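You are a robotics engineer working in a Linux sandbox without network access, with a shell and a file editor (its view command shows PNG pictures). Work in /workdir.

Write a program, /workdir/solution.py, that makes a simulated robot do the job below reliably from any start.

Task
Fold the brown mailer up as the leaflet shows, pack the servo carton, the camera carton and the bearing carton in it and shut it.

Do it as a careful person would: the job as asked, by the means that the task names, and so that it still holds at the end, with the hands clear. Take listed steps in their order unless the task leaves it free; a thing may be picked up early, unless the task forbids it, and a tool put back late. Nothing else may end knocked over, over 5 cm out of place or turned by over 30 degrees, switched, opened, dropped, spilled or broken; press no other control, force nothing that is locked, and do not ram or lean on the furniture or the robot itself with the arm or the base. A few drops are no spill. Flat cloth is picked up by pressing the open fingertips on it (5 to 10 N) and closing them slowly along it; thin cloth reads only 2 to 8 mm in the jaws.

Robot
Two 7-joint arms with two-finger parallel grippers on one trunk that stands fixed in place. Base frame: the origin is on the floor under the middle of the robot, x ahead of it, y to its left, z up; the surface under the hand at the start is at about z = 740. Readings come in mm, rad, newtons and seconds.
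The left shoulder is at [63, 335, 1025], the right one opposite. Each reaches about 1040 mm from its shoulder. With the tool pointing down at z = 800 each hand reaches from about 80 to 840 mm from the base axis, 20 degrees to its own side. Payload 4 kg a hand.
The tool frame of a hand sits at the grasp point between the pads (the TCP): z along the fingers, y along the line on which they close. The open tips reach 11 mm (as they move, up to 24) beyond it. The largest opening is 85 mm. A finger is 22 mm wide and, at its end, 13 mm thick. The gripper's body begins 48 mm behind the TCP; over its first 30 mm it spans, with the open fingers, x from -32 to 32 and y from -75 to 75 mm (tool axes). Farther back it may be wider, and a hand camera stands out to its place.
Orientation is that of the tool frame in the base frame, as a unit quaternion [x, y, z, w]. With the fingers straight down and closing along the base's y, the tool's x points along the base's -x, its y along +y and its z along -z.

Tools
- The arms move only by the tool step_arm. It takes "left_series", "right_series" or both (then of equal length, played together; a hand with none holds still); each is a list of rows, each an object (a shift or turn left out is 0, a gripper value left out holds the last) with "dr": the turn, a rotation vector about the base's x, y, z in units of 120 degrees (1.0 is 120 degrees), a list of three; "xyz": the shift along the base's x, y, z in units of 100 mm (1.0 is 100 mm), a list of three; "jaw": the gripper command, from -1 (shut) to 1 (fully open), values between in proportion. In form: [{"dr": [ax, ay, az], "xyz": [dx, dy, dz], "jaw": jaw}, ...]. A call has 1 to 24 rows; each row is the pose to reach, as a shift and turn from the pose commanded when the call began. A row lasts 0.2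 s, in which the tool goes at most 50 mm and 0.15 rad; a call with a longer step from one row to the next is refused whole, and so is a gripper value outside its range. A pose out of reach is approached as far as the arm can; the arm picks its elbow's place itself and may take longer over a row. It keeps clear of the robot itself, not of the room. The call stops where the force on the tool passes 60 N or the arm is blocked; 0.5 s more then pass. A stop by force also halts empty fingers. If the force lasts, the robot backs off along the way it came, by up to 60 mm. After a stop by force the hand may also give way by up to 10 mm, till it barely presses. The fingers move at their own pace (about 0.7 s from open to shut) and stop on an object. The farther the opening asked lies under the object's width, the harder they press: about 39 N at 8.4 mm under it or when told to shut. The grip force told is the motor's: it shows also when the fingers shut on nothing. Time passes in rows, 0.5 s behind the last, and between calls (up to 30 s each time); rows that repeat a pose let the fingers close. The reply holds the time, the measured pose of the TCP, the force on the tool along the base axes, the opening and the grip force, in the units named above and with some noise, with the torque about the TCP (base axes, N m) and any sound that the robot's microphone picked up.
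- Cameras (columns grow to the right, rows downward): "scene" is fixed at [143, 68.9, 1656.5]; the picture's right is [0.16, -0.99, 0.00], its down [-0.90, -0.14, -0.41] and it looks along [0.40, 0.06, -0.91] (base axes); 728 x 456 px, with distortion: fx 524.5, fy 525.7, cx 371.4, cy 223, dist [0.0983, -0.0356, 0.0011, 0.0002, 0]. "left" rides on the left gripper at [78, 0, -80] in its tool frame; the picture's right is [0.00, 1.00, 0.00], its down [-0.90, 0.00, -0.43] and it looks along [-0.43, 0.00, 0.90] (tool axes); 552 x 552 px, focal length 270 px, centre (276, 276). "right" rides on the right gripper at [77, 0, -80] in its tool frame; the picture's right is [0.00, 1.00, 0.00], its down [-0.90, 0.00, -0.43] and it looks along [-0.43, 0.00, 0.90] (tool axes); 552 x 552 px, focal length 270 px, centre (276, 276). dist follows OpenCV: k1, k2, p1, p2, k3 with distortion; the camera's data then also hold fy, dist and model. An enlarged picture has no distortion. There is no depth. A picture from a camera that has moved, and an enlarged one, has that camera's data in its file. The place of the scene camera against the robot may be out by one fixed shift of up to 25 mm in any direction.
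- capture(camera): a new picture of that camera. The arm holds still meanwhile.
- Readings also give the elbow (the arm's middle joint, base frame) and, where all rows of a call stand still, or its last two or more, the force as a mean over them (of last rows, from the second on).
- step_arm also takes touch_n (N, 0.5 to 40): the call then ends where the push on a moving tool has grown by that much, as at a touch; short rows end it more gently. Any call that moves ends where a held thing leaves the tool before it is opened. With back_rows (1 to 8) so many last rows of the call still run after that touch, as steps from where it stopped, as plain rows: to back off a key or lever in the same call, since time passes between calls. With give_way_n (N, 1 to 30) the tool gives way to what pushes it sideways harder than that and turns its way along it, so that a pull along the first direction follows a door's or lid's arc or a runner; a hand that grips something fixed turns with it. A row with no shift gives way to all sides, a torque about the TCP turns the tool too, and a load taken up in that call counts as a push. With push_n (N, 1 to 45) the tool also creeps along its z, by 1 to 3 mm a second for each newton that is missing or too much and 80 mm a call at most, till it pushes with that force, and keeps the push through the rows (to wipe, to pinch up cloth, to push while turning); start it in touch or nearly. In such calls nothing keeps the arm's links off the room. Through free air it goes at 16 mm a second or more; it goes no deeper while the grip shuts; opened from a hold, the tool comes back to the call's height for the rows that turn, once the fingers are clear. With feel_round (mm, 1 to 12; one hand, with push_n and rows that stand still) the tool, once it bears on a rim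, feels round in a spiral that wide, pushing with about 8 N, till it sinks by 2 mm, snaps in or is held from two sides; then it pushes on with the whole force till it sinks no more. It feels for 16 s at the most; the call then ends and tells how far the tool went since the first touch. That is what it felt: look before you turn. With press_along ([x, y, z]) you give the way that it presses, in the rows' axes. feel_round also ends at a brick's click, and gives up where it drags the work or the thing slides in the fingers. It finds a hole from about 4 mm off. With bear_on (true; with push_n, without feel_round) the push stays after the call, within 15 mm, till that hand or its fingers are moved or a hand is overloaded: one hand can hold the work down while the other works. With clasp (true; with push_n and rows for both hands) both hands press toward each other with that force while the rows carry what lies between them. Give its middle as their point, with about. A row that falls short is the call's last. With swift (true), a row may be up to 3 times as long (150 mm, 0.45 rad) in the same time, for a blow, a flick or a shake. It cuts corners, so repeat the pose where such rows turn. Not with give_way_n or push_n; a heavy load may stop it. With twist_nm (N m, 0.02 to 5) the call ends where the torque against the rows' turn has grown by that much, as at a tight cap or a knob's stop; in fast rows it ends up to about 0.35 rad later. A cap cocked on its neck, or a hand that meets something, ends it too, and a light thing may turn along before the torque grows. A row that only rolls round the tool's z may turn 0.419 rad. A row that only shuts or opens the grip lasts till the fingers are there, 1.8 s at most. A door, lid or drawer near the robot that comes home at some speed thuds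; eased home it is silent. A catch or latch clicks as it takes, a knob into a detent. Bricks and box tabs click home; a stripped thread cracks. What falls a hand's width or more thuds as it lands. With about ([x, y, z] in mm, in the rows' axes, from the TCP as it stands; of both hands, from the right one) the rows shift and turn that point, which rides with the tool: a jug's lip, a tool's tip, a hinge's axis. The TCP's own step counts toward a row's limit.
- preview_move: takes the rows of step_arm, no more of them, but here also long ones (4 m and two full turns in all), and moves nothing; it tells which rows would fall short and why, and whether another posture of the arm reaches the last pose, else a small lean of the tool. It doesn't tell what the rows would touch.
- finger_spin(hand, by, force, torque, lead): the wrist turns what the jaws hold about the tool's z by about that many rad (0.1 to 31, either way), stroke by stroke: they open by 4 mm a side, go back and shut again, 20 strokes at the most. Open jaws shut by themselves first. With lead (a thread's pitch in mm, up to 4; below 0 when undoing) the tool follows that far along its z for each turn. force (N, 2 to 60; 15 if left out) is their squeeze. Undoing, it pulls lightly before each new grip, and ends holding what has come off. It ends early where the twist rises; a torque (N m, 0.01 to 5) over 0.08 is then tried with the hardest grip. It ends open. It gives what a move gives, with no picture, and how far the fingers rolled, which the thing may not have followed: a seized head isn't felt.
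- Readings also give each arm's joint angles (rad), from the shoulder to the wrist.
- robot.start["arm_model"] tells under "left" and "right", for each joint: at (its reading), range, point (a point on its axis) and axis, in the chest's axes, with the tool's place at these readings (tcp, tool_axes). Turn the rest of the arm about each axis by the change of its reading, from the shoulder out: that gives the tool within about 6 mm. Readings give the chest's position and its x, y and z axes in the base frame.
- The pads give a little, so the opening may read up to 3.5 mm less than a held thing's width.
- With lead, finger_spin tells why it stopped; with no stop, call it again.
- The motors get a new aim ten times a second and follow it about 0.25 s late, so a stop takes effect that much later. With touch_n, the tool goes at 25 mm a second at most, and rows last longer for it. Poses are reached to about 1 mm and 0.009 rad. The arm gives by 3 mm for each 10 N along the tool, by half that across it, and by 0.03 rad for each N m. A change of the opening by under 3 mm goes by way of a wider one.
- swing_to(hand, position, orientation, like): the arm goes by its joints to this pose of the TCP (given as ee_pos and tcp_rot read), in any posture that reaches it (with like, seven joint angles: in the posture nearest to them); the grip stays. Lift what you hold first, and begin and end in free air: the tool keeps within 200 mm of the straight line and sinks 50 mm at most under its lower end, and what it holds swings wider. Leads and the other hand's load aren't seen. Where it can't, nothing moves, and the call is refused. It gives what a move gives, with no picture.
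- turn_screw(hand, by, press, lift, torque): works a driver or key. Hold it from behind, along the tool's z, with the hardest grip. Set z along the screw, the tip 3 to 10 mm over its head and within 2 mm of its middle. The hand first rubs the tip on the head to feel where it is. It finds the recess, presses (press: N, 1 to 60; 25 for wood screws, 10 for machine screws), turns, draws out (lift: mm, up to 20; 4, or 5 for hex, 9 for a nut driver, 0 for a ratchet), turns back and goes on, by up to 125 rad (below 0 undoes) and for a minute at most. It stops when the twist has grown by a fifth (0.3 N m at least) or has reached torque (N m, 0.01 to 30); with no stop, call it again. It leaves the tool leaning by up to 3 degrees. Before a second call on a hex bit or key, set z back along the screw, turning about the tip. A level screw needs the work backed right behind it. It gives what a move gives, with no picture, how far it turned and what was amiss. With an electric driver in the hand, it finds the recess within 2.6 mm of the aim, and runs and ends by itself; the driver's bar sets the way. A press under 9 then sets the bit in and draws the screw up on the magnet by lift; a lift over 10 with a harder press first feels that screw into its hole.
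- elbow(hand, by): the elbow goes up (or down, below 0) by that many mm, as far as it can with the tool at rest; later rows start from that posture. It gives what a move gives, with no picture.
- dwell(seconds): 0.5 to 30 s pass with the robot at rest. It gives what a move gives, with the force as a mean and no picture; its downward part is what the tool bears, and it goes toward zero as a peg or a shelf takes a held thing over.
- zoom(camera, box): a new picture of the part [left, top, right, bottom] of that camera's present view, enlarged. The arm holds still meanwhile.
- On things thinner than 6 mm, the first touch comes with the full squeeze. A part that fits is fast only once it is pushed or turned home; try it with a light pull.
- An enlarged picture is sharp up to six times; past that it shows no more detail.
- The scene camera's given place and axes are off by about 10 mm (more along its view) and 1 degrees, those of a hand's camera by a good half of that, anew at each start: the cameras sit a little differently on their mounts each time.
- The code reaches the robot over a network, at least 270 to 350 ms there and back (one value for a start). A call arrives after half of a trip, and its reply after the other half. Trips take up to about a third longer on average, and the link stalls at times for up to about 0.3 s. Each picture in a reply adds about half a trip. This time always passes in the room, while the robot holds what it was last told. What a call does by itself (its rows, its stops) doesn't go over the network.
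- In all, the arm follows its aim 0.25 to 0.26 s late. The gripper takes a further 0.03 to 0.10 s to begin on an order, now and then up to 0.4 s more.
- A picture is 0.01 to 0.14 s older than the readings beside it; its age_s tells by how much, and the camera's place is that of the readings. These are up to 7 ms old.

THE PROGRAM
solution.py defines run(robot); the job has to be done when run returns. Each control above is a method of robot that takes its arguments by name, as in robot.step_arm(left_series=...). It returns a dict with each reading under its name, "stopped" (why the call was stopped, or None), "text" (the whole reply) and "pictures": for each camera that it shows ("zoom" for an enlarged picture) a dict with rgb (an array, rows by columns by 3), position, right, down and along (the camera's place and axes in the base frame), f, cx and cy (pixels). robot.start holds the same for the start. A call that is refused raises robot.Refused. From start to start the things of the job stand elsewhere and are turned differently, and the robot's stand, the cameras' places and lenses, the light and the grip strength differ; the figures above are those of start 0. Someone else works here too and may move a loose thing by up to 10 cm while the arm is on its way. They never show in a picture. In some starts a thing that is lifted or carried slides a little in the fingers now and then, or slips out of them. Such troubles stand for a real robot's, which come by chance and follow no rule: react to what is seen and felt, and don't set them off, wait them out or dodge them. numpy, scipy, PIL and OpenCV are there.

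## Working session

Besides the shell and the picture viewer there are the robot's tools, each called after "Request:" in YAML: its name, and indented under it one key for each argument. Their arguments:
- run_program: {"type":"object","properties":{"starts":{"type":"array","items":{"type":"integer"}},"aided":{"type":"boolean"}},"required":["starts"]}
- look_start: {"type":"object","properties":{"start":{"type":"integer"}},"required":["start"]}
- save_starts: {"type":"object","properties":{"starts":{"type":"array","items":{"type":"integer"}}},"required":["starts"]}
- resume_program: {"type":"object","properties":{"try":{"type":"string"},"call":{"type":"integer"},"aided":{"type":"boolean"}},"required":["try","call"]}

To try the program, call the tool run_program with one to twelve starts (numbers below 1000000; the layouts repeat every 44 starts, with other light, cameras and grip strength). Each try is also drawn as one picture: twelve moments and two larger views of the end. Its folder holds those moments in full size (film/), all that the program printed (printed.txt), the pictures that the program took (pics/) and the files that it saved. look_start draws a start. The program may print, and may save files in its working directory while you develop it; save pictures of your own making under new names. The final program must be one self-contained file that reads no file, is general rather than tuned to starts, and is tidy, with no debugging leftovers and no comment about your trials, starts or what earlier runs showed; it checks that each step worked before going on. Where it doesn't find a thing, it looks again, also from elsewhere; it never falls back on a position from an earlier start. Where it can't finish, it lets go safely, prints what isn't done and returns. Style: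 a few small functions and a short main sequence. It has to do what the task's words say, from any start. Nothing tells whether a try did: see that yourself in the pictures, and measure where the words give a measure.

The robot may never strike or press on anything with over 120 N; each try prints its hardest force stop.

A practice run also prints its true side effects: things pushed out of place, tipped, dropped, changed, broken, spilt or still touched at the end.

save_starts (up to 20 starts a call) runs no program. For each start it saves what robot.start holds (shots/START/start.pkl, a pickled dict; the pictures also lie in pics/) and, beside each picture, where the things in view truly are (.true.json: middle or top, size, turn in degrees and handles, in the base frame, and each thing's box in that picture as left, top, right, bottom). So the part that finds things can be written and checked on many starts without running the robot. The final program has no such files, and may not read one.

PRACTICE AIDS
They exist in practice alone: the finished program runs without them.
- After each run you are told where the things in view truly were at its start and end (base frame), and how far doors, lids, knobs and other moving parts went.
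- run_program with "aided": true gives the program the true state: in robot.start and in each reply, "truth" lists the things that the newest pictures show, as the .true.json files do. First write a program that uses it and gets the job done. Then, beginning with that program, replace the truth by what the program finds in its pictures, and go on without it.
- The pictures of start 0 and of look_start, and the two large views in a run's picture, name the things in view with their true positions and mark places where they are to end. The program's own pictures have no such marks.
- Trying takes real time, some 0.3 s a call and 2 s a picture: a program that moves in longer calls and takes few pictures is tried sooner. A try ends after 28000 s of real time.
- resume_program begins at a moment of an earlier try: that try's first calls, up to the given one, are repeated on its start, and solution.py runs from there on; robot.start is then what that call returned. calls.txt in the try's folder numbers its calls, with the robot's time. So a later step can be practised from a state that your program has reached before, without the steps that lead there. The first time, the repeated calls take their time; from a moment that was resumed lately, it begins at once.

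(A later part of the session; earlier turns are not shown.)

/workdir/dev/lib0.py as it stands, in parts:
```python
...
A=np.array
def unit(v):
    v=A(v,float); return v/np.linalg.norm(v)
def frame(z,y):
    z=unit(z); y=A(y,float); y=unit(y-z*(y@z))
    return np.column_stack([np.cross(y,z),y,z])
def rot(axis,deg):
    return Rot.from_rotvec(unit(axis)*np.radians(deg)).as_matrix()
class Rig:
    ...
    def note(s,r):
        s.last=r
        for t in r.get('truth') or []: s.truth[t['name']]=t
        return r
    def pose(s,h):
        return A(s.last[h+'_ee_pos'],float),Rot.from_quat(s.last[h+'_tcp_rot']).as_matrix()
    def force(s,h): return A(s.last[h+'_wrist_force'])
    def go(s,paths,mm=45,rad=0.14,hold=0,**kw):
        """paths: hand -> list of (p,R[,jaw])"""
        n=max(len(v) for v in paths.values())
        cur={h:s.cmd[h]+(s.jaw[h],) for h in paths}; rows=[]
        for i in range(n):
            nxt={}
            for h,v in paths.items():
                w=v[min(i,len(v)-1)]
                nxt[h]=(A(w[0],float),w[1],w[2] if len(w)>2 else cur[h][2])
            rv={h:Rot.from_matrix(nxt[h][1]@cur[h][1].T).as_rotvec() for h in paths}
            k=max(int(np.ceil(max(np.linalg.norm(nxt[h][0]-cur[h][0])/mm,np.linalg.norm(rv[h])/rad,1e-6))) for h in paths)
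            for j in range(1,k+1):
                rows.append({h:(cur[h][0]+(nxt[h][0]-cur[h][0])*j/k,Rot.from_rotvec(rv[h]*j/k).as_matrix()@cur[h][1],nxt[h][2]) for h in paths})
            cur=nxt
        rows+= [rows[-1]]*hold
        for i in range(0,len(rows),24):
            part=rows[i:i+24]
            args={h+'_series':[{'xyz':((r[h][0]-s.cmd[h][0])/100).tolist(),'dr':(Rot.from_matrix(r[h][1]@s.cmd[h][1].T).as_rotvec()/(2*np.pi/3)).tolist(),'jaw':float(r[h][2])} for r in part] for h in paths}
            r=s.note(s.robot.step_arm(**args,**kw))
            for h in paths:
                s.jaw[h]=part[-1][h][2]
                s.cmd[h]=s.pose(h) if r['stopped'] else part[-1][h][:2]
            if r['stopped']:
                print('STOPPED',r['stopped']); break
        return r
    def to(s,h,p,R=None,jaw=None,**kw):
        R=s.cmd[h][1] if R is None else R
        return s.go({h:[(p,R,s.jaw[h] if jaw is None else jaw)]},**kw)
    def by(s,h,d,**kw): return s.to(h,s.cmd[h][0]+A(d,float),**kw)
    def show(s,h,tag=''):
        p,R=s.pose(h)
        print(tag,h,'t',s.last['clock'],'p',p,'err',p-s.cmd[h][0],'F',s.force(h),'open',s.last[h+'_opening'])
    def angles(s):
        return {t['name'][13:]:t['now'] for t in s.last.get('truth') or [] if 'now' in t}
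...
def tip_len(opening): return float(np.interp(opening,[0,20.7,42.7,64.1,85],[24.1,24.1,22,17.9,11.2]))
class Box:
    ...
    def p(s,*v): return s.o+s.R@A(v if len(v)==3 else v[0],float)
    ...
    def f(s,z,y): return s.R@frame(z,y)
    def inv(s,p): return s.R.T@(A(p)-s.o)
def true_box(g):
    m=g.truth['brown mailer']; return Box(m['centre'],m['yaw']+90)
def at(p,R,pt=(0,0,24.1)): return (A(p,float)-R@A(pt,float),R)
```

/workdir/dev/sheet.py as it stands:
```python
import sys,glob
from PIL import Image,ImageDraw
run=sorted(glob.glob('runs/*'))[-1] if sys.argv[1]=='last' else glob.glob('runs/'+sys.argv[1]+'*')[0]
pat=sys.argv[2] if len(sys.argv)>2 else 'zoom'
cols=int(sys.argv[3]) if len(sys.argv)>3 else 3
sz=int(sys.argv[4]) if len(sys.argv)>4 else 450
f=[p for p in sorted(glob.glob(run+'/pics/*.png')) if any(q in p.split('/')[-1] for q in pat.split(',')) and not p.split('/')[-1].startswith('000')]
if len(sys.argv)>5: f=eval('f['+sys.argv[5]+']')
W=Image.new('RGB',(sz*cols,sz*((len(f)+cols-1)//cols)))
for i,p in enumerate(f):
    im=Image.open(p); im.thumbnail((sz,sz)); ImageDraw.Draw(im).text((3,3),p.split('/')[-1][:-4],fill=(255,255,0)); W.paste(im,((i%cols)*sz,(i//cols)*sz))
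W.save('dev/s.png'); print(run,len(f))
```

Request:
run_program:
  starts: [21]
  aided: true

```text
start 21: the program ran to its end; ended at 36 s after 18 calls; force stops 0; side effects: spares mailer is still touched; picture: runs/007_start21/film.png
truly, at the start (base frame, mm): brown mailer middle [456.0, 126.0, 741.0], turned -92.0 degrees; servo carton middle [515.0, -161.0, 750.0], turned 57.0 degrees; brown mailer inside top [460.0, 126.0, 742.0], turned -92.0 degrees; camera carton middle [593.0, -195.0, 748.0], turned -164.0 degrees; bearing carton middle [414.0, -190.0, 748.0], turned 55.0 degrees; brown mailer left back ear middle [539.0, 230.0, 741.0], turned to 0.0 degrees (shut 90.0, open 0.0); brown mailer back wall middle [538.0, 124.0, 741.0], turned to -0.0 degrees (shut 90.0, open 0.0); brown mailer left outer wall middle [459.0, 244.0, 741.0], turned to -0.0 degrees (shut 90.0, open 0.0); brown mailer left wall top middle [460.0, 277.0, 741.0], turned to -0.0 degrees (shut 90.0, open 0.0); brown mailer left lid wing middle [621.0, 221.0, 741.0], turned to 0.0 degrees (shut 90.0, open 0.0); brown mailer lid middle [618.0, 122.0, 741.0], turned to -0.0 degrees (shut 90.0, open 0.0); blue plug middle [578.0, -385.0, 745.0], turned -90.0 degrees; brown mailer left inner wall middle [461.0, 309.0, 741.0], turned to -0.0 degrees (shut 90.0, open 0.0); brown mailer left front ear middle [379.0, 235.0, 741.0], turned to -0.0 degrees (shut 90.0, open 0.0); blue lead middle [471.0, -415.0, 742.0]; brown mailer front wall middle [375.0, 128.0, 741.0], turned to 0.0 degrees (shut 90.0, open 0.0)
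truly, at the end (base frame, mm): brown mailer middle [462.0, 126.0, 741.0], turned -89.0 degrees; servo carton middle [515.0, -161.0, 750.0], turned 57.0 degrees; brown mailer inside top [466.0, 126.0, 742.0], turned -89.0 degrees; camera carton middle [593.0, -195.0, 748.0], turned -164.0 degrees; bearing carton middle [414.0, -190.0, 748.0], turned 55.0 degrees; brown mailer left outer wall middle [461.0, 244.0, 741.0], turned to 0.0 degrees (shut 90.0, open 0.0); brown mailer left wall top middle [460.0, 277.0, 741.0], turned to -0.0 degrees (shut 90.0, open 0.0); brown mailer left back ear middle [541.0, 234.0, 741.0], turned to 0.0 degrees (shut 90.0, open 0.0); brown mailer front wall middle [381.0, 125.0, 741.0], turned to 0.0 degrees (shut 90.0, open 0.0); brown mailer left front ear middle [381.0, 232.0, 741.0], turned to 0.0 degrees (shut 90.0, open 0.0); brown mailer back wall middle [544.0, 127.0, 741.0], turned to 0.0 degrees (shut 90.0, open 0.0); brown mailer right front ear middle [383.0, 19.0, 741.0], turned to 0.0 degrees (shut 90.0, open 0.0); brown mailer left inner wall middle [460.0, 309.0, 741.0], turned to -0.0 degrees (shut 90.0, open 0.0); brown mailer left lid wing middle [623.0, 228.0, 741.0], turned to 0.0 degrees (shut 90.0, open 0.0); brown mailer right outer wall middle [463.0, 9.0, 741.0], turned to -0.0 degrees (shut 90.0, open 0.0); brown mailer lid middle [624.0, 128.0, 741.0], turned to -0.0 degrees (shut 90.0, open 0.0)
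truly, parts that move: brown mailer left back ear turns from 90 (shut) to 0 (open) degrees: 0 at the start, 0 to 0 on the way, 0 at the end; brown mailer back wall turns from 90 (shut) to 0 (open) degrees: -0 at the start, -0 to -0 on the way, 0 at the end; brown mailer left outer wall turns from 90 (shut) to 0 (open) degrees: -0 at the start, -0 to -0 on the way, 0 at the end; brown mailer left wall top turns from 90 (shut) to 0 (open) degrees: -0 at the start, -0 to -0 on the way, -0 at the end; brown mailer left lid wing turns from 90 (shut) to 0 (open) degrees: 0 at the start, 0 to 0 on the way, 0 at the end; brown mailer lid turns from 90 (shut) to 0 (open) degrees: -0 at the start, -0 to -0 on the way, -0 at the end; brown mailer left inner wall turns from 90 (shut) to 0 (open) degrees: -0 at the start, -0 to -0 on the way, -0 at the end; brown mailer left front ear turns from 90 (shut) to 0 (open) degrees: -0 at the start, -0 to -0 on the way, 0 at the end
] open 0.1
hold left t 7.2 p [468.7 198.  768.2] err [-0.1  0.   3.7] F [-0.2  1.5  8.7] open 0.1
STOPPED stopped in row 5 (right hand): the force on the tool changed by as much as was asked; the commanded pose now lies on the row's line, as far along as the tool got
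table right t 10.4 p [325.1  86.4 763.9] err [0. 0. 0.] F [-0.2  0.7  0.8] open 0.1
table right t 11.5 p [324.4  85.8 763.8] err [-0.7 -0.6 -0.4] F [ 0.6  0.3 -0.7] open 0.1
edge right t 15.4 p [338.1  85.4 764.3] err [-1.  -0.5  0.1] F [-1.   0.1  0.6] open 0.1
[-116.4  -44.7   24.3]
preload right t 16.9 p [339.5  84.9 764.2] err [-0.6 -1.   0. ] F [-1.  -0.2  0. ] open 0.1
[-115.   -45.1   24.2]
a 5 right t 18.6 p [339.5  85.1 770.2] err [-0.8 -0.8  0.7] F [ 0.6 -0.5  0. ] open 0.1
 left t 18.6 p [468.8 198.1 768.5] err [0.  0.1 4. ] F [0.9 0.  1.3] open 0.1
0.0
a 10 right t 20.3 p [340.5  85.5 774.9] err [-0.6 -0.3  0.1] F [-1.1  0.4  0.3] open 0.1
 left t 20.3 p [468.8 198.1 768.5] err [0.  0.1 4. ] F [ 1.4 -0.1  0.6] open 0.1
0.0
a 20 right t 22.4 p [343.5  85.1 785.2] err [-0.6 -0.6  0.1] F [ 0.   0.  -0.2] open 0.1
 left t 22.4 p [468.8 198.1 768.5] err [0.  0.1 4. ] F [ 0.6 -0.7  0.9] open 0.1
0.0
a 30 right t 24.4 p [349.3  85.1 795.3] err [ 0.2 -0.5  0.6] F [-0.6 -0.1  0.5] open 0.1
 left t 24.4 p [468.8 198.1 768.5] err [0.  0.1 4. ] F [1.  0.  1.3] open 0.1
0.0
a 45 right t 27.0 p [360.2  84.9 807.3] err [ 0.5 -0.3 -0. ] F [1.3 0.3 0. ] open 0.1
 left t 27.0 p [468.8 198.1 768.5] err [0.  0.1 4. ] F [-0.1  0.4  0.9] open 0.1
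0.0
{'left outer wall': 0.0, 'front wall': 0.0, 'left wall top': -0.0, 'left back ear': 0.0, 'right front ear': 0.0, 'left front ear': 0.0, 'back wall': 0.0, 'left inner wall': -0.0, 'right outer wall': -0.0, 'left lid wing': 0.0, 'right wall top': -0.0}
{'left outer wall': 0.0, 'left wall top': -0.0, 'left back ear': 0.0, 'front wall': 0.0, 'left front ear': 0.0, 'back wall': 0.0, 'right front ear': 0.0, 'left inner wall': -0.0, 'left lid wing': 0.0, 'right outer wall': -0.0, 'lid': -0.0}
{'left outer wall': 0.0, 'left wall top': -0.0, 'left back ear': 0.0, 'front wall': 0.0, 'left front ear': 0.0, 'back wall': 0.0, 'right front ear': 0.0, 'left inner wall': -0.0, 'left lid wing': 0.0, 'right outer wall': -0.0, 'lid': -0.0}
{'left outer wall': 0.0, 'left wall top': -0.0, 'left back ear': 0.0, 'front wall': 0.0, 'left front ear': 0.0, 'back wall': 0.0, 'right front ear': 0.0, 'left inner wall': -0.0, 'left lid wing': 0.0, 'right outer wall': -0.0, 'lid': -0.0}
```

```bash
cd /workdir && cat > dev/p <<'E'
#!/bin/bash
r=$(ls -d /workdir/runs/* | sort -V | tail -${1:-1})
for d in $r; do echo "== $d"; cat $d/printed.txt | sed 's/; the commanded pose now lies.*//; s/the force on the tool changed by as much as was asked/touch/' | cut -c1-400; done; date
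E
chmod +x dev/p; dev/p; python3 dev/sheet.py last zoom,right 2 552
```

```text
== /workdir/runs/007_start21
[[-0.  -1.  -0. ]
 [-0.9  0.  -0.5]
 [ 0.5  0.  -0.9]]
STOPPED stopped in row 4 (left hand): touch
hold touch left t 6.2 p [468.8 198.  768.5] err [0. 0. 0.] F [-0.3  0.3  0.7] open 0.1
hold left t 7.2 p [468.7 198.  768.2] err [-0.1  0.   3.7] F [-0.2  1.5  8.7] open 0.1
STOPPED stopped in row 5 (right hand): touch
table right t 10.4 p [325.1  86.4 763.9] err [0. 0. 0.] F [-0.2  0.7  0.8] open 0.1
table right t 11.5 p [324.4  85.8 763.8] err [-0.7 -0.6 -0.4] F [ 0.6  0.3 -0.7] open 0.1
edge right t 15.4 p [338.1  85.4 764.3] err [-1.  -0.5  0.1] F [-1.   0.1  0.6] open 0.1
[-116.4  -44.7   24.3]
preload right t 16.9 p [339.5  84.9 764.2] err [-0.6 -1.   0. ] F [-1.  -0.2  0. ] open 0.1
[-115.   -45.1   24.2]
a 5 right t 18.6 p [339.5  85.1 770.2] err [-0.8 -0.8  0.7] F [ 0.6 -0.5  0. ] open 0.1
 left t 18.6 p [468.8 198.1 768.5] err [0.  0.1 4. ] F [0.9 0.  1.3] open 0.1
0.0
a 10 right t 20.3 p [340.5  85.5 774.9] err [-0.6 -0.3  0.1] F [-1.1  0.4  0.3] open 0.1
 left t 20.3 p [468.8 198.1 768.5] err [0.  0.1 4. ] F [ 1.4 -0.1  0.6] open 0.1
0.0
a 20 right t 22.4 p [343.5  85.1 785.2] err [-0.6 -0.6  0.1] F [ 0.   0.  -0.2] open 0.1
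 left t 22.4 p [468.8 198.1 768.5] err [0.  0.1 4. ] F [ 0.6 -0.7  0.9] open 0.1
0.0
a 30 right t 24.4 p [349.3  85.1 795.3] err [ 0.2 -0.5  0.6] F [-0.6 -0.1  0.5] open 0.1
 left t 24.4 p [468.8 198.1 768.5] err [0.  0.1 4. ] F [1.  0.  1.3] open 0.1
0.0
a 45 right t 27.0 p [360.2  84.9 807.3] err [ 0.5 -0.3 -0. ] F [1.3 0.3 0. ] open 0.1
 left t 27.0 p [468.8 198.1 768.5] err [0.  0.1 4. ] F [-0.1  0.4  0.9] open 0.1
0.0
{'left outer wall': 0.0, 'front wall': 0.0, 'left wall top': -0.0, 'left back ear': 0.0, 'right front ear': 0.0, 'left front ear': 0.0, 'back wall': 0.0, 'left inner wall': -0.0, 'right outer wall': -0.0, 'left lid wing': 0.0, 'right wall top': -0.0}
{'left outer wall': 0.0, 'left wall top': -0.0, 'left back ear': 0.0, 'front wall': 0.0, 'left front ear': 0.0, 'back wall': 0.0, 'right front ear': 0.0, 'left inner wall': -0.0, 'left lid wing': 0.0, 'right outer wall': -0.0, 'lid': -0.0}
{'left outer wall': 0.0, 'left wall top': -0.0, 'left back ear': 0.0, 'front wall': 0.0, 'left front ear': 0.0, 'back wall': 0.0, 'right front ear': 0.0, 'left inner wall': -0.0, 'left lid wing': 0.0, 'right outer wall': -0.0, 'lid': -0.0}
{'left outer wall': 0.0, 'left wall top': -0.0, 'left back ear': 0.0, 'front wall': 0.0, 'left front ear': 0.0, 'back wall': 0.0, 'right front ear': 0.0, 'left inner wall': -0.0, 'left lid wing': 0.0, 'right outer wall': -0.0, 'lid': -0.0}
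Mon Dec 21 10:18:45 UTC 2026
runs/007_start21 2
```

View /workdir/dev/s.png

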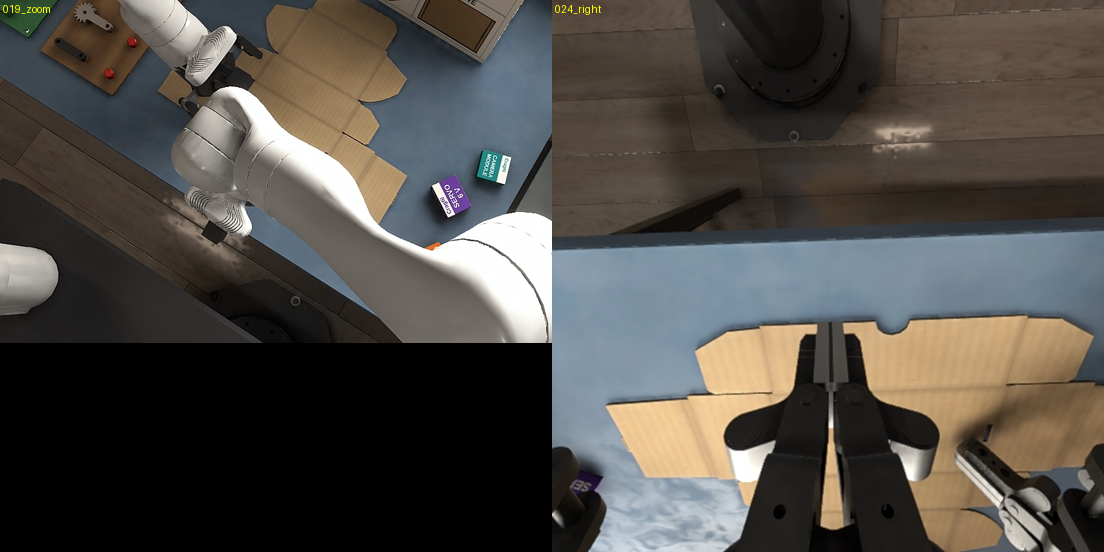

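```bash
cd /workdir && cat > dev/e2.py <<'E'
def run(robot):
    g=Rig(robot); B=true_box(g)
    Rh=B.f(unit([0,-.6,-1]),[-1,0,0])
    Rl=B.f([0,0,-1],[0,1,0])
    tp=(0,0,18)
    g.go({'left':[at(B.p(10,60,60),Rh,tp)+(.5,)],'right':[at(B.p(-125,-45,60),Rl)+(-1,)]})
    g.to('left',*at(B.p(10,60,10),Rh,tp)); 
    g.by('left',[0,0,-15],mm=3,touch_n=3); g.show('left','hold touch')
    g.by('left',[0,0,0],hold=4,push_n=20,bear_on=True); g.show('left','hold'); print(g.last['text'][:300])
    g.to('right',*at(B.p(-130,-45,6),Rl))
    g.by('right',[0,0,-10],mm=2,touch_n=2); g.show('right','table')
    g.by('right',[0,0,.3]); g.show('right','table')
    g.by('right',B.d(14,0,0),mm=1,touch_n=3); g.show('right','edge'); print(B.inv(g.pose('right')[0]))
    g.by('right',B.d(1,0,0),hold=2); g.show('right','preload'); print(B.inv(g.pose('right')[0]))
    p0=g.cmd['right'][0]
    for a in (2,5,10,20,30,45):
        t=np.radians(a)
        g.to('right',p0+B.d(61*(1-np.cos(t))*1.1,0,61*np.sin(t)),mm=3,hold=2); g.show('right','a %d'%a); print(g.force('left'),g.angles().get('front wall'))
    g.note(robot.capture(camera='left'))
    g.by('right',B.d(-30,0,0),mm=5); print(g.angles().get('front wall'))
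    g.note(robot.dwell(seconds=5)); print(g.angles())
    g.note(robot.capture(camera='right'))
E
cat dev/lib0.py dev/e2.py > solution.py
```

```text
(no output)
```

Request:
run_program:
  starts: [21]
  aided: true

```text
start 21: the program ran to its end; ended at 40 s after 19 calls; force stops 0; side effects: spares mailer is still touched; spares mailer back is still touched; picture: runs/008_start21/film.png
truly, at the start (base frame, mm): brown mailer middle [456.0, 126.0, 741.0], turned -92.0 degrees; servo carton middle [515.0, -161.0, 750.0], turned 57.0 degrees; brown mailer inside top [460.0, 126.0, 742.0], turned -92.0 degrees; camera carton middle [593.0, -195.0, 748.0], turned -164.0 degrees; bearing carton middle [414.0, -190.0, 748.0], turned 55.0 degrees; brown mailer left back ear middle [539.0, 230.0, 741.0], turned to 0.0 degrees (shut 90.0, open 0.0); brown mailer back wall middle [538.0, 124.0, 741.0], turned to -0.0 degrees (shut 90.0, open 0.0); brown mailer left outer wall middle [459.0, 244.0, 741.0], turned to -0.0 degrees (shut 90.0, open 0.0); brown mailer left wall top middle [460.0, 277.0, 741.0], turned to -0.0 degrees (shut 90.0, open 0.0); brown mailer left lid wing middle [621.0, 221.0, 741.0], turned to 0.0 degrees (shut 90.0, open 0.0); brown mailer lid middle [618.0, 122.0, 741.0], turned to -0.0 degrees (shut 90.0, open 0.0); blue plug middle [578.0, -385.0, 745.0], turned -90.0 degrees; brown mailer left inner wall middle [461.0, 309.0, 741.0], turned to -0.0 degrees (shut 90.0, open 0.0); brown mailer left front ear middle [379.0, 235.0, 741.0], turned to -0.0 degrees (shut 90.0, open 0.0); blue lead middle [471.0, -415.0, 742.0]; brown mailer front wall middle [375.0, 128.0, 741.0], turned to 0.0 degrees (shut 90.0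, open 0.0)
truly, at the end (base frame, mm): brown mailer middle [457.0, 124.0, 741.0], turned -91.0 degrees; servo carton middle [515.0, -161.0, 750.0], turned 57.0 degrees; brown mailer inside top [461.0, 124.0, 742.0], turned -91.0 degrees; camera carton middle [593.0, -195.0, 748.0], turned -164.0 degrees; bearing carton middle [414.0, -190.0, 748.0], turned 55.0 degrees; brown mailer left outer wall middle [460.0, 241.0, 741.0], turned to 0.0 degrees (shut 90.0, open 0.0); brown mailer left back ear middle [539.0, 228.0, 741.0], turned to 0.0 degrees (shut 90.0, open 0.0); brown mailer left wall top middle [461.0, 274.0, 741.0], turned to -0.0 degrees (shut 90.0, open 0.0); brown mailer front wall middle [376.0, 126.0, 742.0], turned to 1.1 degrees (shut 90.0, open 0.0); brown mailer back wall middle [539.0, 122.0, 741.0], turned to 0.0 degrees (shut 90.0, open 0.0); brown mailer left front ear middle [380.0, 232.0, 742.0], turned to 0.0 degrees (shut 90.0, open 0.0); brown mailer right front ear middle [375.0, 19.0, 742.0], turned to -0.0 degrees (shut 90.0, open 0.0); brown mailer left inner wall middle [461.0, 307.0, 741.0], turned to -0.0 degrees (shut 90.0, open 0.0); brown mailer left lid wing middle [621.0, 220.0, 741.0], turned to 0.0 degrees (shut 90.0, open 0.0); brown mailer right outer wall middle [454.0, 6.0, 741.0], turned to 0.0 degrees (shut 90.0, open 0.0); brown mailer lid middle [619.0, 120.0, 741.0], turned to -0.0 degrees (shut 90.0, open 0.0)
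truly, parts that move: brown mailer left back ear turns from 90 (shut) to 0 (open) degrees: 0 at the start, 0 to 0 on the way, 0 at the end; brown mailer back wall turns from 90 (shut) to 0 (open) degrees: -0 at the start, -0 to -0 on the way, 0 at the end; brown mailer left outer wall turns from 90 (shut) to 0 (open) degrees: -0 at the start, -0 to -0 on the way, 0 at the end; brown mailer left wall top turns from 90 (shut) to 0 (open) degrees: -0 at the start, -0 to -0 on the way, -0 at the end; brown mailer left lid wing turns from 90 (shut) to 0 (open) degrees: 0 at the start, 0 to 0 on the way, 0 at the end; brown mailer lid turns from 90 (shut) to 0 (open) degrees: -0 at the start, -0 to -0 on the way, -0 at the end; brown mailer left inner wall turns from 90 (shut) to 0 (open) degrees: -0 at the start, -0 to -0 on the way, -0 at the end; brown mailer left front ear turns from 90 (shut) to 0 (open) degrees: -0 at the start, -0 to -0 on the way, 0 at the end
STOPPED stopped in row 3 (left hand): the force on the tool changed by as much as was asked; the commanded pose now lies on the row's line, as far along as the tool got
hold touch left t 7.3 p [468.6 194.9 763.4] err [0. 0. 0.] F [-0.6  0.5  1.3] open 64.5
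hold left t 9.7 p [469.7 193.1 762.5] err [ 1.1 -1.8 -0.9] F [-1.8  7.  18. ] open 65.4
clock: 9.7
left_ee_pos: [469.7, 193.1, 762.5]
left_tcp_rot: [-0.67, 0.693, -0.184, -0.191]
left_wrist_force: [-1.8, 7.0, 18.0]
left_mean force: [-1.9, 6.18, 16.33]
left_still pressing with: 20
left_moment: [0.17, 0.18, -0.05]
left_opening: 65.4
left_grip_force: 6.0
left_joint angles: [-0.476, 0.92, 
STOPPED stopped in row 5 (right hand): the force on the tool changed by as much as was asked; the commanded pose now lies on the row's line, as far along as the tool got
table right t 13.8 p [324.5  85.7 763.8] err [0. 0. 0.] F [ 0.  -0.2  0.3] open 0.1
table right t 14.8 p [324.6  85.8 763.9] err [ 0.1  0.1 -0.2] F [ 0.4 -0.9 -0.2] open 0.1
STOPPED stopped in row 13 (right hand): the force on the tool changed by as much as was asked; the commanded pose now lies on the row's line, as far along as the tool got
edge right t 18.2 p [333.4  84.9 764.7] err [0. 0. 0.] F [0.4 0.3 0.4] open 0.1
[-121.1  -45.4   24.7]
preload right t 19.7 p [333.4  84.7 764.2] err [-1.  -0.2 -0.5] F [-2.6  0.8  1. ] open 0.1
[-121.1  -45.6   24.2]
a 2 right t 21.1 p [333.4  84.8 766.2] err [-1.  -0.1 -0.6] F [-2.4 -0.7 -0.2] open 0.1
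[-1.3  4.8 18. ] 1.7
a 5 right t 22.8 p [334.1  84.4 770.1] err [-0.6 -0.5  0.1] F [ 0.6 -0.3 -0.8] open 0.1
[-0.8  5.3 18.9] 1.1
a 10 right t 24.5 p [334.8  85.  775.3] err [-0.6  0.2  0. ] F [-0.3  0.   0. ] open 0.1
[-1.   4.4 18.8] 1.1
a 20 right t 26.6 p [337.6  84.8 785.3] err [-0.8  0.1 -0.3] F [ 0.7  0.1 -0.3] open 0.1
[-0.6  4.2 18.6] 1.1
a 30 right t 28.7 p [342.7  84.8 795.3] err [-0.7  0.2  0.1] F [ 0.4 -0.5  0.5] open 0.1
[-0.9  4.3 21.1] 1.1
a 45 right t 31.1 p [354.   84.3 807.4] err [-0.   0.1 -0.4] F [-0.2  1.1 -0.6] open 0.1
[-1.1  5.2 20.1] 1.1
1.1
{'left outer wall': 0.0, 'left back ear': 0.0, 'left wall top': -0.0, 'front wall': 1.1, 'back wall': 0.0, 'left front ear': 0.0, 'right front ear': -0.0, 'left inner wall': -0.0, 'left lid wing': 0.0, 'right outer wall': 0.0, 'lid': -0.0}
```

```bash
cd /workdir && cat > dev/e3.py <<'E'
def run(robot):
    g=Rig(robot)
    P=A([330,-90,740.])
    g.to('left',[500,330,1050])
    out=[]
    def probe(R,jaw,name,h0):
        tp=(0,0,tip_len((jaw+1)*42.5))
        g.to('right',*at(P+[0,0,h0+15],R,tp),jaw)
        g.to('right',*at(P+[0,0,h0],R,tp),jaw)
        r=g.by('right',[0,0,-24],mm=2,touch_n=2.5)
        p,Rm=g.pose('right'); n=Rm.T@A([0,0,-1])
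        out.append('%s n %s h %.1f  F %s'%(name,np.round(n,3).tolist(),p[2]-740,g.force('right')))
        g.by('right',[0,0,20])
    g.to('right',[330,-90,850],jaw=-1)
    for a in (0,10,20,30,45,55):
        probe(rot([1,0,0],a)@frame([0,0,-1],[0,1,0]),-1,'about x %d'%a,14)
    g.to('right',[330,-90,850],frame([0,0,-1],[0,1,0]))
    for a in (10,20,30,45,60):
        probe(rot([1,0,0],a)@frame([0,0,-1],[-1,0,0]),-1,'about y %d'%a,16)
    for o in out: print(o)
E
cat dev/lib0.py dev/e3.py | sed "s/print('STOPPED',r\['stopped'\]); break/break/" > solution.py
```

```text
(no output)
```

Request:
run_program:
  starts: [21]

```text
start 21: the program ran to its end; ended at 72 s after 47 calls; force stops 0; side effects: none; picture: runs/009_start21/film.png
truly, at the start (base frame, mm): brown mailer middle [456.0, 126.0, 741.0], turned -92.0 degrees; servo carton middle [515.0, -161.0, 750.0], turned 57.0 degrees; brown mailer inside top [460.0, 126.0, 742.0], turned -92.0 degrees; camera carton middle [593.0, -195.0, 748.0], turned -164.0 degrees; bearing carton middle [414.0, -190.0, 748.0], turned 55.0 degrees; brown mailer left back ear middle [539.0, 230.0, 741.0], turned to 0.0 degrees (shut 90.0, open 0.0); brown mailer back wall middle [538.0, 124.0, 741.0], turned to -0.0 degrees (shut 90.0, open 0.0); brown mailer left outer wall middle [459.0, 244.0, 741.0], turned to -0.0 degrees (shut 90.0, open 0.0); brown mailer left wall top middle [460.0, 277.0, 741.0], turned to -0.0 degrees (shut 90.0, open 0.0); brown mailer left lid wing middle [621.0, 221.0, 741.0], turned to 0.0 degrees (shut 90.0, open 0.0); brown mailer lid middle [618.0, 122.0, 741.0], turned to -0.0 degrees (shut 90.0, open 0.0); blue plug middle [578.0, -385.0, 745.0], turned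 -90.0 degrees; brown mailer left inner wall middle [461.0, 309.0, 741.0], turned to -0.0 degrees (shut 90.0, open 0.0); brown mailer left front ear middle [379.0, 235.0, 741.0], turned to -0.0 degrees (shut 90.0, open 0.0); blue lead middle [471.0, -415.0, 742.0]; brown mailer front wall middle [375.0, 128.0, 741.0], turned to 0.0 degrees (shut 90.0, open 0.0)
truly, at the end (base frame, mm): brown mailer middle [456.0, 126.0, 741.0], turned -92.0 degrees; servo carton middle [515.0, -161.0, 750.0], turned 57.0 degrees; brown mailer inside top [460.0, 126.0, 742.0], turned -92.0 degrees; camera carton middle [593.0, -195.0, 748.0], turned -164.0 degrees; bearing carton middle [414.0, -190.0, 748.0], turned 55.0 degrees; brown mailer right inner wall middle [451.0, -57.0, 741.0], turned to -0.0 degrees (shut 90.0, open 0.0); brown mailer right front ear middle [373.0, 22.0, 741.0], turned to -0.0 degrees (shut 90.0, open 0.0); brown mailer right wall top middle [452.0, -24.0, 741.0], turned to -0.0 degrees (shut 90.0, open 0.0); brown mailer right outer wall middle [453.0, 9.0, 741.0], turned to -0.0 degrees (shut 90.0, open 0.0); brown mailer right back ear middle [533.0, 17.0, 741.0], turned to 0.0 degrees (shut 90.0, open 0.0); brown mailer front wall middle [375.0, 128.0, 741.0], turned to 0.0 degrees (shut 90.0, open 0.0); brown mailer left inner wall middle [461.0, 309.0, 741.0], turned to -0.0 degrees (shut 90.0, open 0.0); pin cap middle [460.0, 418.0, 752.0], turned 90.0 degrees; brown mailer left wall top middle [460.0, 277.0, 741.0], turned to -0.0 degrees (shut 90.0, open 0.0); brown mailer back wall middle [538.0, 124.0, 741.0], turned to -0.0 degrees (shut 90.0, open 0.0); brown mailer right lid wing middle [615.0, 22.0, 741.0], turned to 0.0 degrees (shut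 90.0, open 0.0)
truly, parts that move: brown mailer left back ear turns from 90 (shut) to 0 (open) degrees: 0 at the start, 0 to 0 on the way, 0 at the end; brown mailer back wall turns from 90 (shut) to 0 (open) degrees: -0 at the start, -0 to -0 on the way, -0 at the end; brown mailer left outer wall turns from 90 (shut) to 0 (open) degrees: -0 at the start, -0 to -0 on the way, -0 at the end; brown mailer left wall top turns from 90 (shut) to 0 (open) degrees: -0 at the start, -0 to -0 on the way, -0 at the end; brown mailer left lid wing turns from 90 (shut) to 0 (open) degrees: 0 at the start, 0 to 0 on the way, 0 at the end; brown mailer lid turns from 90 (shut) to 0 (open) degrees: -0 at the start, -0 to -0 on the way, -0 at the end; brown mailer left inner wall turns from 90 (shut) to 0 (open) degrees: -0 at the start, -0 to -0 on the way, -0 at the end; brown mailer left front ear turns from 90 (shut) to 0 (open) degrees: -0 at the start, -0 to -0 on the way, -0 at the end
about x 0 n [-0.002, 0.002, 1.0] h 23.7  F [0.2 0.1 0.4]
about x 10 n [0.001, -0.173, 0.985] h 24.7  F [0.3 0.7 0.1]
about x 20 n [-0.003, -0.347, 0.938] h 25.2  F [0.1 0.2 0.3]
about x 30 n [0.001, -0.499, 0.867] h 24.5  F [ 0.9 -0.8  0.9]
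about x 45 n [0.003, -0.707, 0.707] h 23.0  F [ 0.9 -0.6  1.4]
about x 55 n [0.0, -0.815, 0.579] h 24.6  F [ 0.1 -0.1  0.2]
about y 10 n [0.175, -0.003, 0.985] h 25.4  F [-0.2  1.1  0.1]
about y 20 n [0.341, -0.003, 0.94] h 26.2  F [-0.1 -0.9  1.6]
about y 30 n [0.5, 0.003, 0.866] h 26.2  F [-0.4 -0.4  0.8]
about y 45 n [0.708, -0.002, 0.707] h 24.7  F [ 1.2 -0.6  0.5]
about y 60 n [0.855, 0.0, 0.518] h 30.7  F [ 0.6 -0.5  3.5]
```

```bash
cd /workdir && sed -i "s/print('STOPPED',r\['stopped'\]); break/print('STOP',r['stopped'][:75].replace('stopped in ','').replace('the force on the tool changed by as much as was as','touch')); break/" dev/lib0.py && cat > dev/e2.py <<'E'
def run(robot):
    g=Rig(robot); B=true_box(g)
    Rh=B.f(unit([0,-.6,-1]),[-1,0,0])
    Rl=B.f([0,0,-1],[0,1,0])
    tp=(0,0,18)
    g.go({'left':[at(B.p(0,60,60),Rh,tp)+(.5,)],'right':[at(B.p(-125,-45,60),Rl)+(-1,)]})
    g.to('left',*at(B.p(0,60,10),Rh,tp)); 
    g.by('left',[0,0,-15],mm=3,touch_n=3)
    g.by('left',[0,0,0],hold=4,push_n=30,bear_on=True,press_along=[0,0,-1]); g.show('left','hold')
    g.to('right',*at(B.p(-130,-45,6),Rl))
    g.by('right',[0,0,-10],mm=2,touch_n=2)
    g.by('right',B.d(14,0,0),mm=1,touch_n=3); g.show('right','edge'); print(B.inv(g.pose('right')[0]))
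    g.by('right',B.d(2,0,0),hold=2); g.show('right','preload'); print(B.inv(g.pose('right')[0]))
    p0=g.cmd['right'][0]
    for a in (1,2,3,5,10,20,30,45):
        t=np.radians(a)
        g.to('right',p0+B.d(61*(1-np.cos(t))*1.1,0,61*np.sin(t)),mm=3,hold=2); g.show('right','a %d'%a); print(g.last['right_mean force'],g.angles().get('front wall'))
    g.note(robot.capture(camera='left'))
    g.by('right',B.d(-30,0,0),mm=5); print(g.angles().get('front wall'))
    g.note(robot.dwell(seconds=5)); print(g.angles().get('front wall'))
    g.note(robot.capture(camera='right'))
E
cat dev/lib0.py dev/e2.py > solution.py
```

```text
(no output)
```

Request:
run_program:
  starts: [21]
  aided: true

```text
start 21: the program ran to its end; ended at 41 s after 20 calls; force stops 0; side effects: spares mailer is still touched; picture: runs/010_start21/film.png
truly, at the start (base frame, mm): brown mailer middle [456.0, 126.0, 741.0], turned -92.0 degrees; servo carton middle [515.0, -161.0, 750.0], turned 57.0 degrees; brown mailer inside top [460.0, 126.0, 742.0], turned -92.0 degrees; camera carton middle [593.0, -195.0, 748.0], turned -164.0 degrees; bearing carton middle [414.0, -190.0, 748.0], turned 55.0 degrees; brown mailer left back ear middle [539.0, 230.0, 741.0], turned to 0.0 degrees (shut 90.0, open 0.0); brown mailer back wall middle [538.0, 124.0, 741.0], turned to -0.0 degrees (shut 90.0, open 0.0); brown mailer left outer wall middle [459.0, 244.0, 741.0], turned to -0.0 degrees (shut 90.0, open 0.0); brown mailer left wall top middle [460.0, 277.0, 741.0], turned to -0.0 degrees (shut 90.0, open 0.0); brown mailer left lid wing middle [621.0, 221.0, 741.0], turned to 0.0 degrees (shut 90.0, open 0.0); brown mailer lid middle [618.0, 122.0, 741.0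], turned to -0.0 degrees (shut 90.0, open 0.0); blue plug middle [578.0, -385.0, 745.0], turned -90.0 degrees; brown mailer left inner wall middle [461.0, 309.0, 741.0], turned to -0.0 degrees (shut 90.0, open 0.0); brown mailer left front ear middle [379.0, 235.0, 741.0], turned to -0.0 degrees (shut 90.0, open 0.0); blue lead middle [471.0, -415.0, 742.0]; brown mailer front wall middle [375.0, 128.0, 741.0], turned to 0.0 degrees (shut 90.0, open 0.0)
truly, at the end (base frame, mm): brown mailer middle [457.0, 126.0, 741.0], turned -91.0 degrees; servo carton middle [515.0, -161.0, 750.0], turned 57.0 degrees; brown mailer inside top [461.0, 126.0, 742.0], turned -91.0 degrees; camera carton middle [593.0, -195.0, 748.0], turned -164.0 degrees; bearing carton middle [414.0, -190.0, 748.0], turned 55.0 degrees; brown mailer left outer wall middle [460.0, 243.0, 741.0], turned to 0.0 degrees (shut 90.0, open 0.0); brown mailer left wall top middle [460.0, 277.0, 741.0], turned to -0.0 degrees (shut 90.0, open 0.0); brown mailer left back ear middle [539.0, 231.0, 741.0], turned to 0.1 degrees (shut 90.0, open 0.0); brown mailer left front ear middle [379.0, 234.0, 741.0], turned to 0.1 degrees (shut 90.0, open 0.0); brown mailer front wall middle [376.0, 128.0, 741.0], turned to 0.0 degrees (shut 90.0, open 0.0); brown mailer right front ear middle [375.0, 21.0, 741.0], turned to -0.0 degrees (shut 90.0, open 0.0); brown mailer back wall middle [539.0, 124.0, 741.0], turned to 0.0 degrees (shut 90.0, open 0.0); brown mailer left inner wall middle [461.0, 309.0, 741.0], turned to -0.0 degrees (shut 90.0, open 0.0); brown mailer right outer wall middle [455.0, 8.0, 741.0], turned to -0.0 degrees (shut 90.0, open 0.0); brown mailer left lid wing middle [621.0, 222.0,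 741.0], turned to 0.0 degrees (shut 90.0, open 0.0); brown mailer lid middle [619.0, 123.0, 741.0], turned to -0.0 degrees (shut 90.0, open 0.0)
truly, parts that move: brown mailer left back ear turns from 90 (shut) to 0 (open) degrees: 0 at the start, 0 to 0.1 on the way, 0.1 at the end; brown mailer back wall turns from 90 (shut) to 0 (open) degrees: -0 at the start, -0 to -0 on the way, 0 at the end; brown mailer left outer wall turns from 90 (shut) to 0 (open) degrees: -0 at the start, -0 to -0 on the way, 0 at the end; brown mailer left wall top turns from 90 (shut) to 0 (open) degrees: -0 at the start, -0 to -0 on the way, -0 at the end; brown mailer left lid wing turns from 90 (shut) to 0 (open) degrees: 0 at the start, 0 to 0 on the way, 0 at the end; brown mailer lid turns from 90 (shut) to 0 (open) degrees: -0 at the start, -0 to -0 on the way, -0 at the end; brown mailer left inner wall turns from 90 (shut) to 0 (open) degrees: -0 at the start, -0 to -0 on the way, -0 at the end; brown mailer left front ear turns from 90 (shut) to 0 (open) degrees: -0 at the start, -0 to 0.1 on the way, 0.1 at the end
STOP row 3 (left hand): the force on the tool changed by as much as w
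hold left t 8.6 p [459.  194.6 762.2] err [ 0.2 -0.5 -1.1] F [-3.   1.6 31.2] open 65.9
STOP row 5 (right hand): the force on the tool changed by as much as 
STOP row 12 (right hand): the force on the tool changed by as much as
edge right t 15.1 p [332.4  84.  764.3] err [0. 0. 0.] F [ 0.1 -0.2  0.1] open 0.1
[-122.1  -46.3   24.3]
preload right t 16.6 p [332.6  83.9 764.5] err [-1.8 -0.   0.2] F [-1.7  0.1 -0.1] open 0.1
[-121.9  -46.4   24.5]
a 1 right t 18.1 p [332.7  84.  765.1] err [-1.7  0.1 -0.3] F [-2.2 -0.7 -0.1] open 0.1
[-2.49, -0.47, -0.36] 0.7
a 2 right t 19.6 p [333.1  83.7 765.7] err [-1.3 -0.2 -0.7] F [-2.4 -0.3  0. ] open 0.1
[-2.77, -0.44, -0.03] 1.4
a 3 right t 21.1 p [333.2  83.4 767. ] err [-1.3 -0.5 -0.5] F [-1.8  0.5 -0.7] open 0.1
[-2.46, 0.89, -0.44] 2.5
a 5 right t 22.6 p [333.6  83.4 768.7] err [-1.1 -0.5 -0.9] F [-3.9 -0.2 -1.2] open 0.1
[-3.77, -0.56, -0.71] 4.1
a 10 right t 24.3 p [334.4  83.9 774.2] err [-1.   0.  -0.7] F [-4.1 -0.4 -1.6] open 0.1
[-3.63, -0.4, -0.92] 7.9
a 20 right t 27.1 p [337.8  84.5 784.5] err [-0.6  0.7 -0.7] F [-0.1  0.3 -0.1] open 0.1
[0.16, -0.2, 0.06] 0.0
a 30 right t 29.2 p [343.2  84.1 794.7] err [-0.2  0.5 -0.1] F [ 0.8  0.1 -0.1] open 0.1
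[0.34, 0.38, 0.1] 0.0
a 45 right t 31.7 p [353.9  83.9 807.2] err [-0.1  0.7 -0.2] F [ 0.2 -0.8 -0.4] open 0.1
[-0.08, -0.04, -0.06] 0.0
0.0
0.0
```

```bash
cd /workdir && sed -i "s/print('STOP',r\['stopped'\].*break/(None if 'as was asked' in r['stopped'] else print('STOP',r['stopped'][:120])); break/" dev/lib0.py && cat > dev/e2.py <<'E'
def run(robot):
    g=Rig(robot); B=true_box(g)
    Rh=B.f(unit([0,-.8,-1]),[-1,0,0])
    Rl=B.f([0,0,-1],[0,1,0])
    tp=(0,0,18)
    g.go({'left':[at(B.p(0,50,60),Rh,tp)+(.5,)],'right':[at(B.p(-125,-45,60),Rl)+(-1,)]})
    g.to('left',*at(B.p(5,50,14),Rh,tp)); 
    g.by('left',[0,0,-15],mm=3,touch_n=3)
    g.by('left',[0,0,0],hold=4,push_n=35,bear_on=True,press_along=[0,0,-1]); g.show('left','hold')
    g.to('right',*at(B.p(-130,-45,6),Rl))
    g.by('right',[0,0,-10],mm=2,touch_n=2)
    g.by('right',B.d(14,0,0),mm=1,touch_n=3); g.show('right','edge'); print(B.inv(g.pose('right')[0]))
    g.by('right',B.d(5,0,0),hold=2); g.show('right','preload'); print(B.inv(g.pose('right')[0]))
    p0=g.cmd['right'][0]
    def arc(a):
        t=np.radians(a); return (p0+B.d(61*(1-np.cos(t)),0,61*np.sin(t)),Rl)
    def st(tag):
        print(tag,B.inv(g.pose('right')[0])+[11,0,-24],g.last.get('right_mean force'),g.angles().get('front wall'))
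    g.go({'right':[arc(a) for a in (3,6,9,12,15,20)]},hold=3); st(20)
    g.go({'right':[arc(a) for a in (25,30)]},hold=3); st(30)
    g.go({'right':[arc(a) for a in (35,40,45)]},hold=3); st(45)
    g.note(robot.capture(camera='left'))
    def F(x,z): return at(B.p(x-11,-45,z),Rl)
    g.to('right',*F(-125,40),mm=5,hold=3); st('rel')
    g.to('right',*F(-125,3),mm=15,hold=3); st('rel')
    for x,z in ((-80,25),(-66,35),(-52,40),(-35,35),(-20,25),(-8,20)):
        g.to('right',*F(x,z),mm=8,hold=3); st('push')
        g.to('right',*F(-110,max(z,10)),mm=10,hold=3); st('  rel')
    g.note(robot.dwell(seconds=10)); st('10s')
    g.note(robot.dwell(seconds=30)); st('40s')
    g.note(robot.capture(camera='right'))
E
cat dev/lib0.py dev/e2.py > solution.py
```

```text
(no output)
```

Request:
run_program:
  starts: [21]
  aided: true

```text
start 21: the program ran to its end; ended at 110 s after 29 calls; force stops 0; side effects: spares mailer is still touched; picture: runs/011_start21/film.png
truly, at the start (base frame, mm): brown mailer middle [456.0, 126.0, 741.0], turned -92.0 degrees; servo carton middle [515.0, -161.0, 750.0], turned 57.0 degrees; brown mailer inside top [460.0, 126.0, 742.0], turned -92.0 degrees; camera carton middle [593.0, -195.0, 748.0], turned -164.0 degrees; bearing carton middle [414.0, -190.0, 748.0], turned 55.0 degrees; brown mailer left back ear middle [539.0, 230.0, 741.0], turned to 0.0 degrees (shut 90.0, open 0.0); brown mailer back wall middle [538.0, 124.0, 741.0], turned to -0.0 degrees (shut 90.0, open 0.0); brown mailer left outer wall middle [459.0, 244.0, 741.0], turned to -0.0 degrees (shut 90.0, open 0.0); brown mailer left wall top middle [460.0, 277.0, 741.0], turned to -0.0 degrees (shut 90.0, open 0.0); brown mailer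 left lid wing middle [621.0, 221.0, 741.0], turned to 0.0 degrees (shut 90.0, open 0.0); brown mailer lid middle [618.0, 122.0, 741.0], turned to -0.0 degrees (shut 90.0, open 0.0); blue plug middle [578.0, -385.0, 745.0], turned -90.0 degrees; brown mailer left inner wall middle [461.0, 309.0, 741.0], turned to -0.0 degrees (shut 90.0, open 0.0); brown mailer left front ear middle [379.0, 235.0, 741.0], turned to -0.0 degrees (shut 90.0, open 0.0); blue lead middle [471.0, -415.0, 742.0]; brown mailer front wall middle [375.0, 128.0, 741.0], turned to 0.0 degrees (shut 90.0, open 0.0)
truly, at the end (base frame, mm): brown mailer middle [457.0, 126.0, 741.0], turned -92.0 degrees; servo carton middle [515.0, -161.0, 750.0], turned 57.0 degrees; brown mailer inside top [461.0, 126.0, 742.0], turned -92.0 degrees; camera carton middle [593.0, -195.0, 748.0], turned -164.0 degrees; brown mailer left outer wall middle [460.0, 243.0, 741.0], turned to 0.0 degrees (shut 90.0, open 0.0); brown mailer front wall middle [376.0, 128.0, 741.0], turned to 0.1 degrees (shut 90.0, open 0.0); brown mailer right front ear middle [374.0, 21.0, 741.0], turned to -0.0 degrees (shut 90.0, open 0.0); brown mailer left back ear middle [540.0, 230.0, 741.0], turned to 0.1 degrees (shut 90.0, open 0.0); brown mailer left front ear middle [380.0, 235.0, 741.0], turned to 0.1 degrees (shut 90.0, open 0.0); brown mailer back wall middle [538.0, 123.0, 741.0], turned to 0.0 degrees (shut 90.0, open 0.0); brown mailer left inner wall middle [462.0, 309.0, 741.0], turned to -0.0 degrees (shut 90.0, open 0.0); brown mailer right outer wall middle [453.0, 8.0, 741.0], turned to -0.0 degrees (shut 90.0, open 0.0); brown mailer left lid wing middle [622.0, 221.0, 741.0], turned to 0.0 degrees (shut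 90.0, open 0.0); brown mailer right wall top middle [452.0, -25.0, 741.0], turned to -0.0 degrees (shut 90.0, open 0.0); brown mailer lid middle [618.0, 121.0, 741.0], turned to -0.0 degrees (shut 90.0, open 0.0); brown mailer right back ear middle [534.0, 17.0, 741.0], turned to -0.0 degrees (shut 90.0, open 0.0)
truly, parts that move: brown mailer left back ear turns from 90 (shut) to 0 (open) degrees: 0 at the start, 0 to 0.1 on the way, 0.1 at the end; brown mailer back wall turns from 90 (shut) to 0 (open) degrees: -0 at the start, -0 to -0 on the way, 0 at the end; brown mailer left outer wall turns from 90 (shut) to 0 (open) degrees: -0 at the start, -0 to -0 on the way, 0 at the end; brown mailer left wall top turns from 90 (shut) to 0 (open) degrees: -0 at the start, -0 to -0 on the way, -0 at the end; brown mailer left lid wing turns from 90 (shut) to 0 (open) degrees: 0 at the start, 0 to 0 on the way, 0 at the end; brown mailer lid turns from 90 (shut) to 0 (open) degrees: -0 at the start, -0 to -0 on the way, -0 at the end; brown mailer left inner wall turns from 90 (shut) to 0 (open) degrees: -0 at the start, -0 to -0 on the way, -0 at the end; brown mailer left front ear turns from 90 (shut) to 0 (open) degrees: -0 at the start, -0 to 0.1 on the way, 0.1 at the end
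hold left t 9.3 p [463.8 186.8 762.2] err [ 0.1 -0.1 -1. ] F [-1.3  1.5 34.8] open 65.4
edge right t 15.7 p [331.9  84.9 764.2] err [0. 0. 0.] F [-0.4  0.6  0.3] open 0.1
[-122.6  -45.4   24.2]
preload right t 17.1 p [332.3  85.  764.1] err [-4.6  0.3 -0.1] F [-5.5 -0.6  0.6] open 0.1
[-122.2  -45.3   24.1]
20 [-102.5  -45.1   20.5] [-0.21, -0.03, -0.11] 0.0
30 [-98.9 -44.7  30.2] [-0.04, 0.33, 0.07] 0.0
45 [-89.6 -45.   42.9] [0.35, 0.01, 0.15] 0.0
rel [-125.1  -44.5   39.4] [-0.26, -0.05, 0.17] 0.0
rel [-125.3  -44.6    2.5] [0.44, 0.15, -0.22] 0.1
push [-79.6 -44.9  24.6] [0.29, -0.18, -0.06] 0.1
  rel [-109.5  -44.4   25.2] [0.26, 0.07, 0.12] 0.1
push [-65.6 -43.8  34.6] [0.07, -0.1, -0.07] 0.1
  rel [-109.9  -44.2   35.1] [-0.19, -0.04, 0.0] 0.1
push [-51.8 -44.7  39.6] [0.13, -0.01, 0.15] 0.1
  rel [-109.8  -44.7   39.2] [-0.19, 0.03, -0.1] 0.1
push [-35.1 -44.3  34.3] [0.2, -0.05, -0.08] 0.1
  rel [-110.   -45.1   34.2] [-0.12, -0.03, -0.3] 0.1
push [-20.9 -44.6  24.5] [-0.04, 0.04, 0.33] 0.1
  rel [-110.4  -44.9   24.3] [0.05, -0.12, 0.01] 0.1
push [ -8.  -44.7  19.4] [0.45, -0.1, -0.14] 0.1
  rel [-109.1  -44.4   19.7] [-0.14, -0.04, 0.12] 0.1
10s [-109.5  -44.5   19.8] [0.01, 0.02, 0.07] 0.1
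40s [-109.5  -44.5   19.8] [0.01, 0.02, -0.02] 0.1
```

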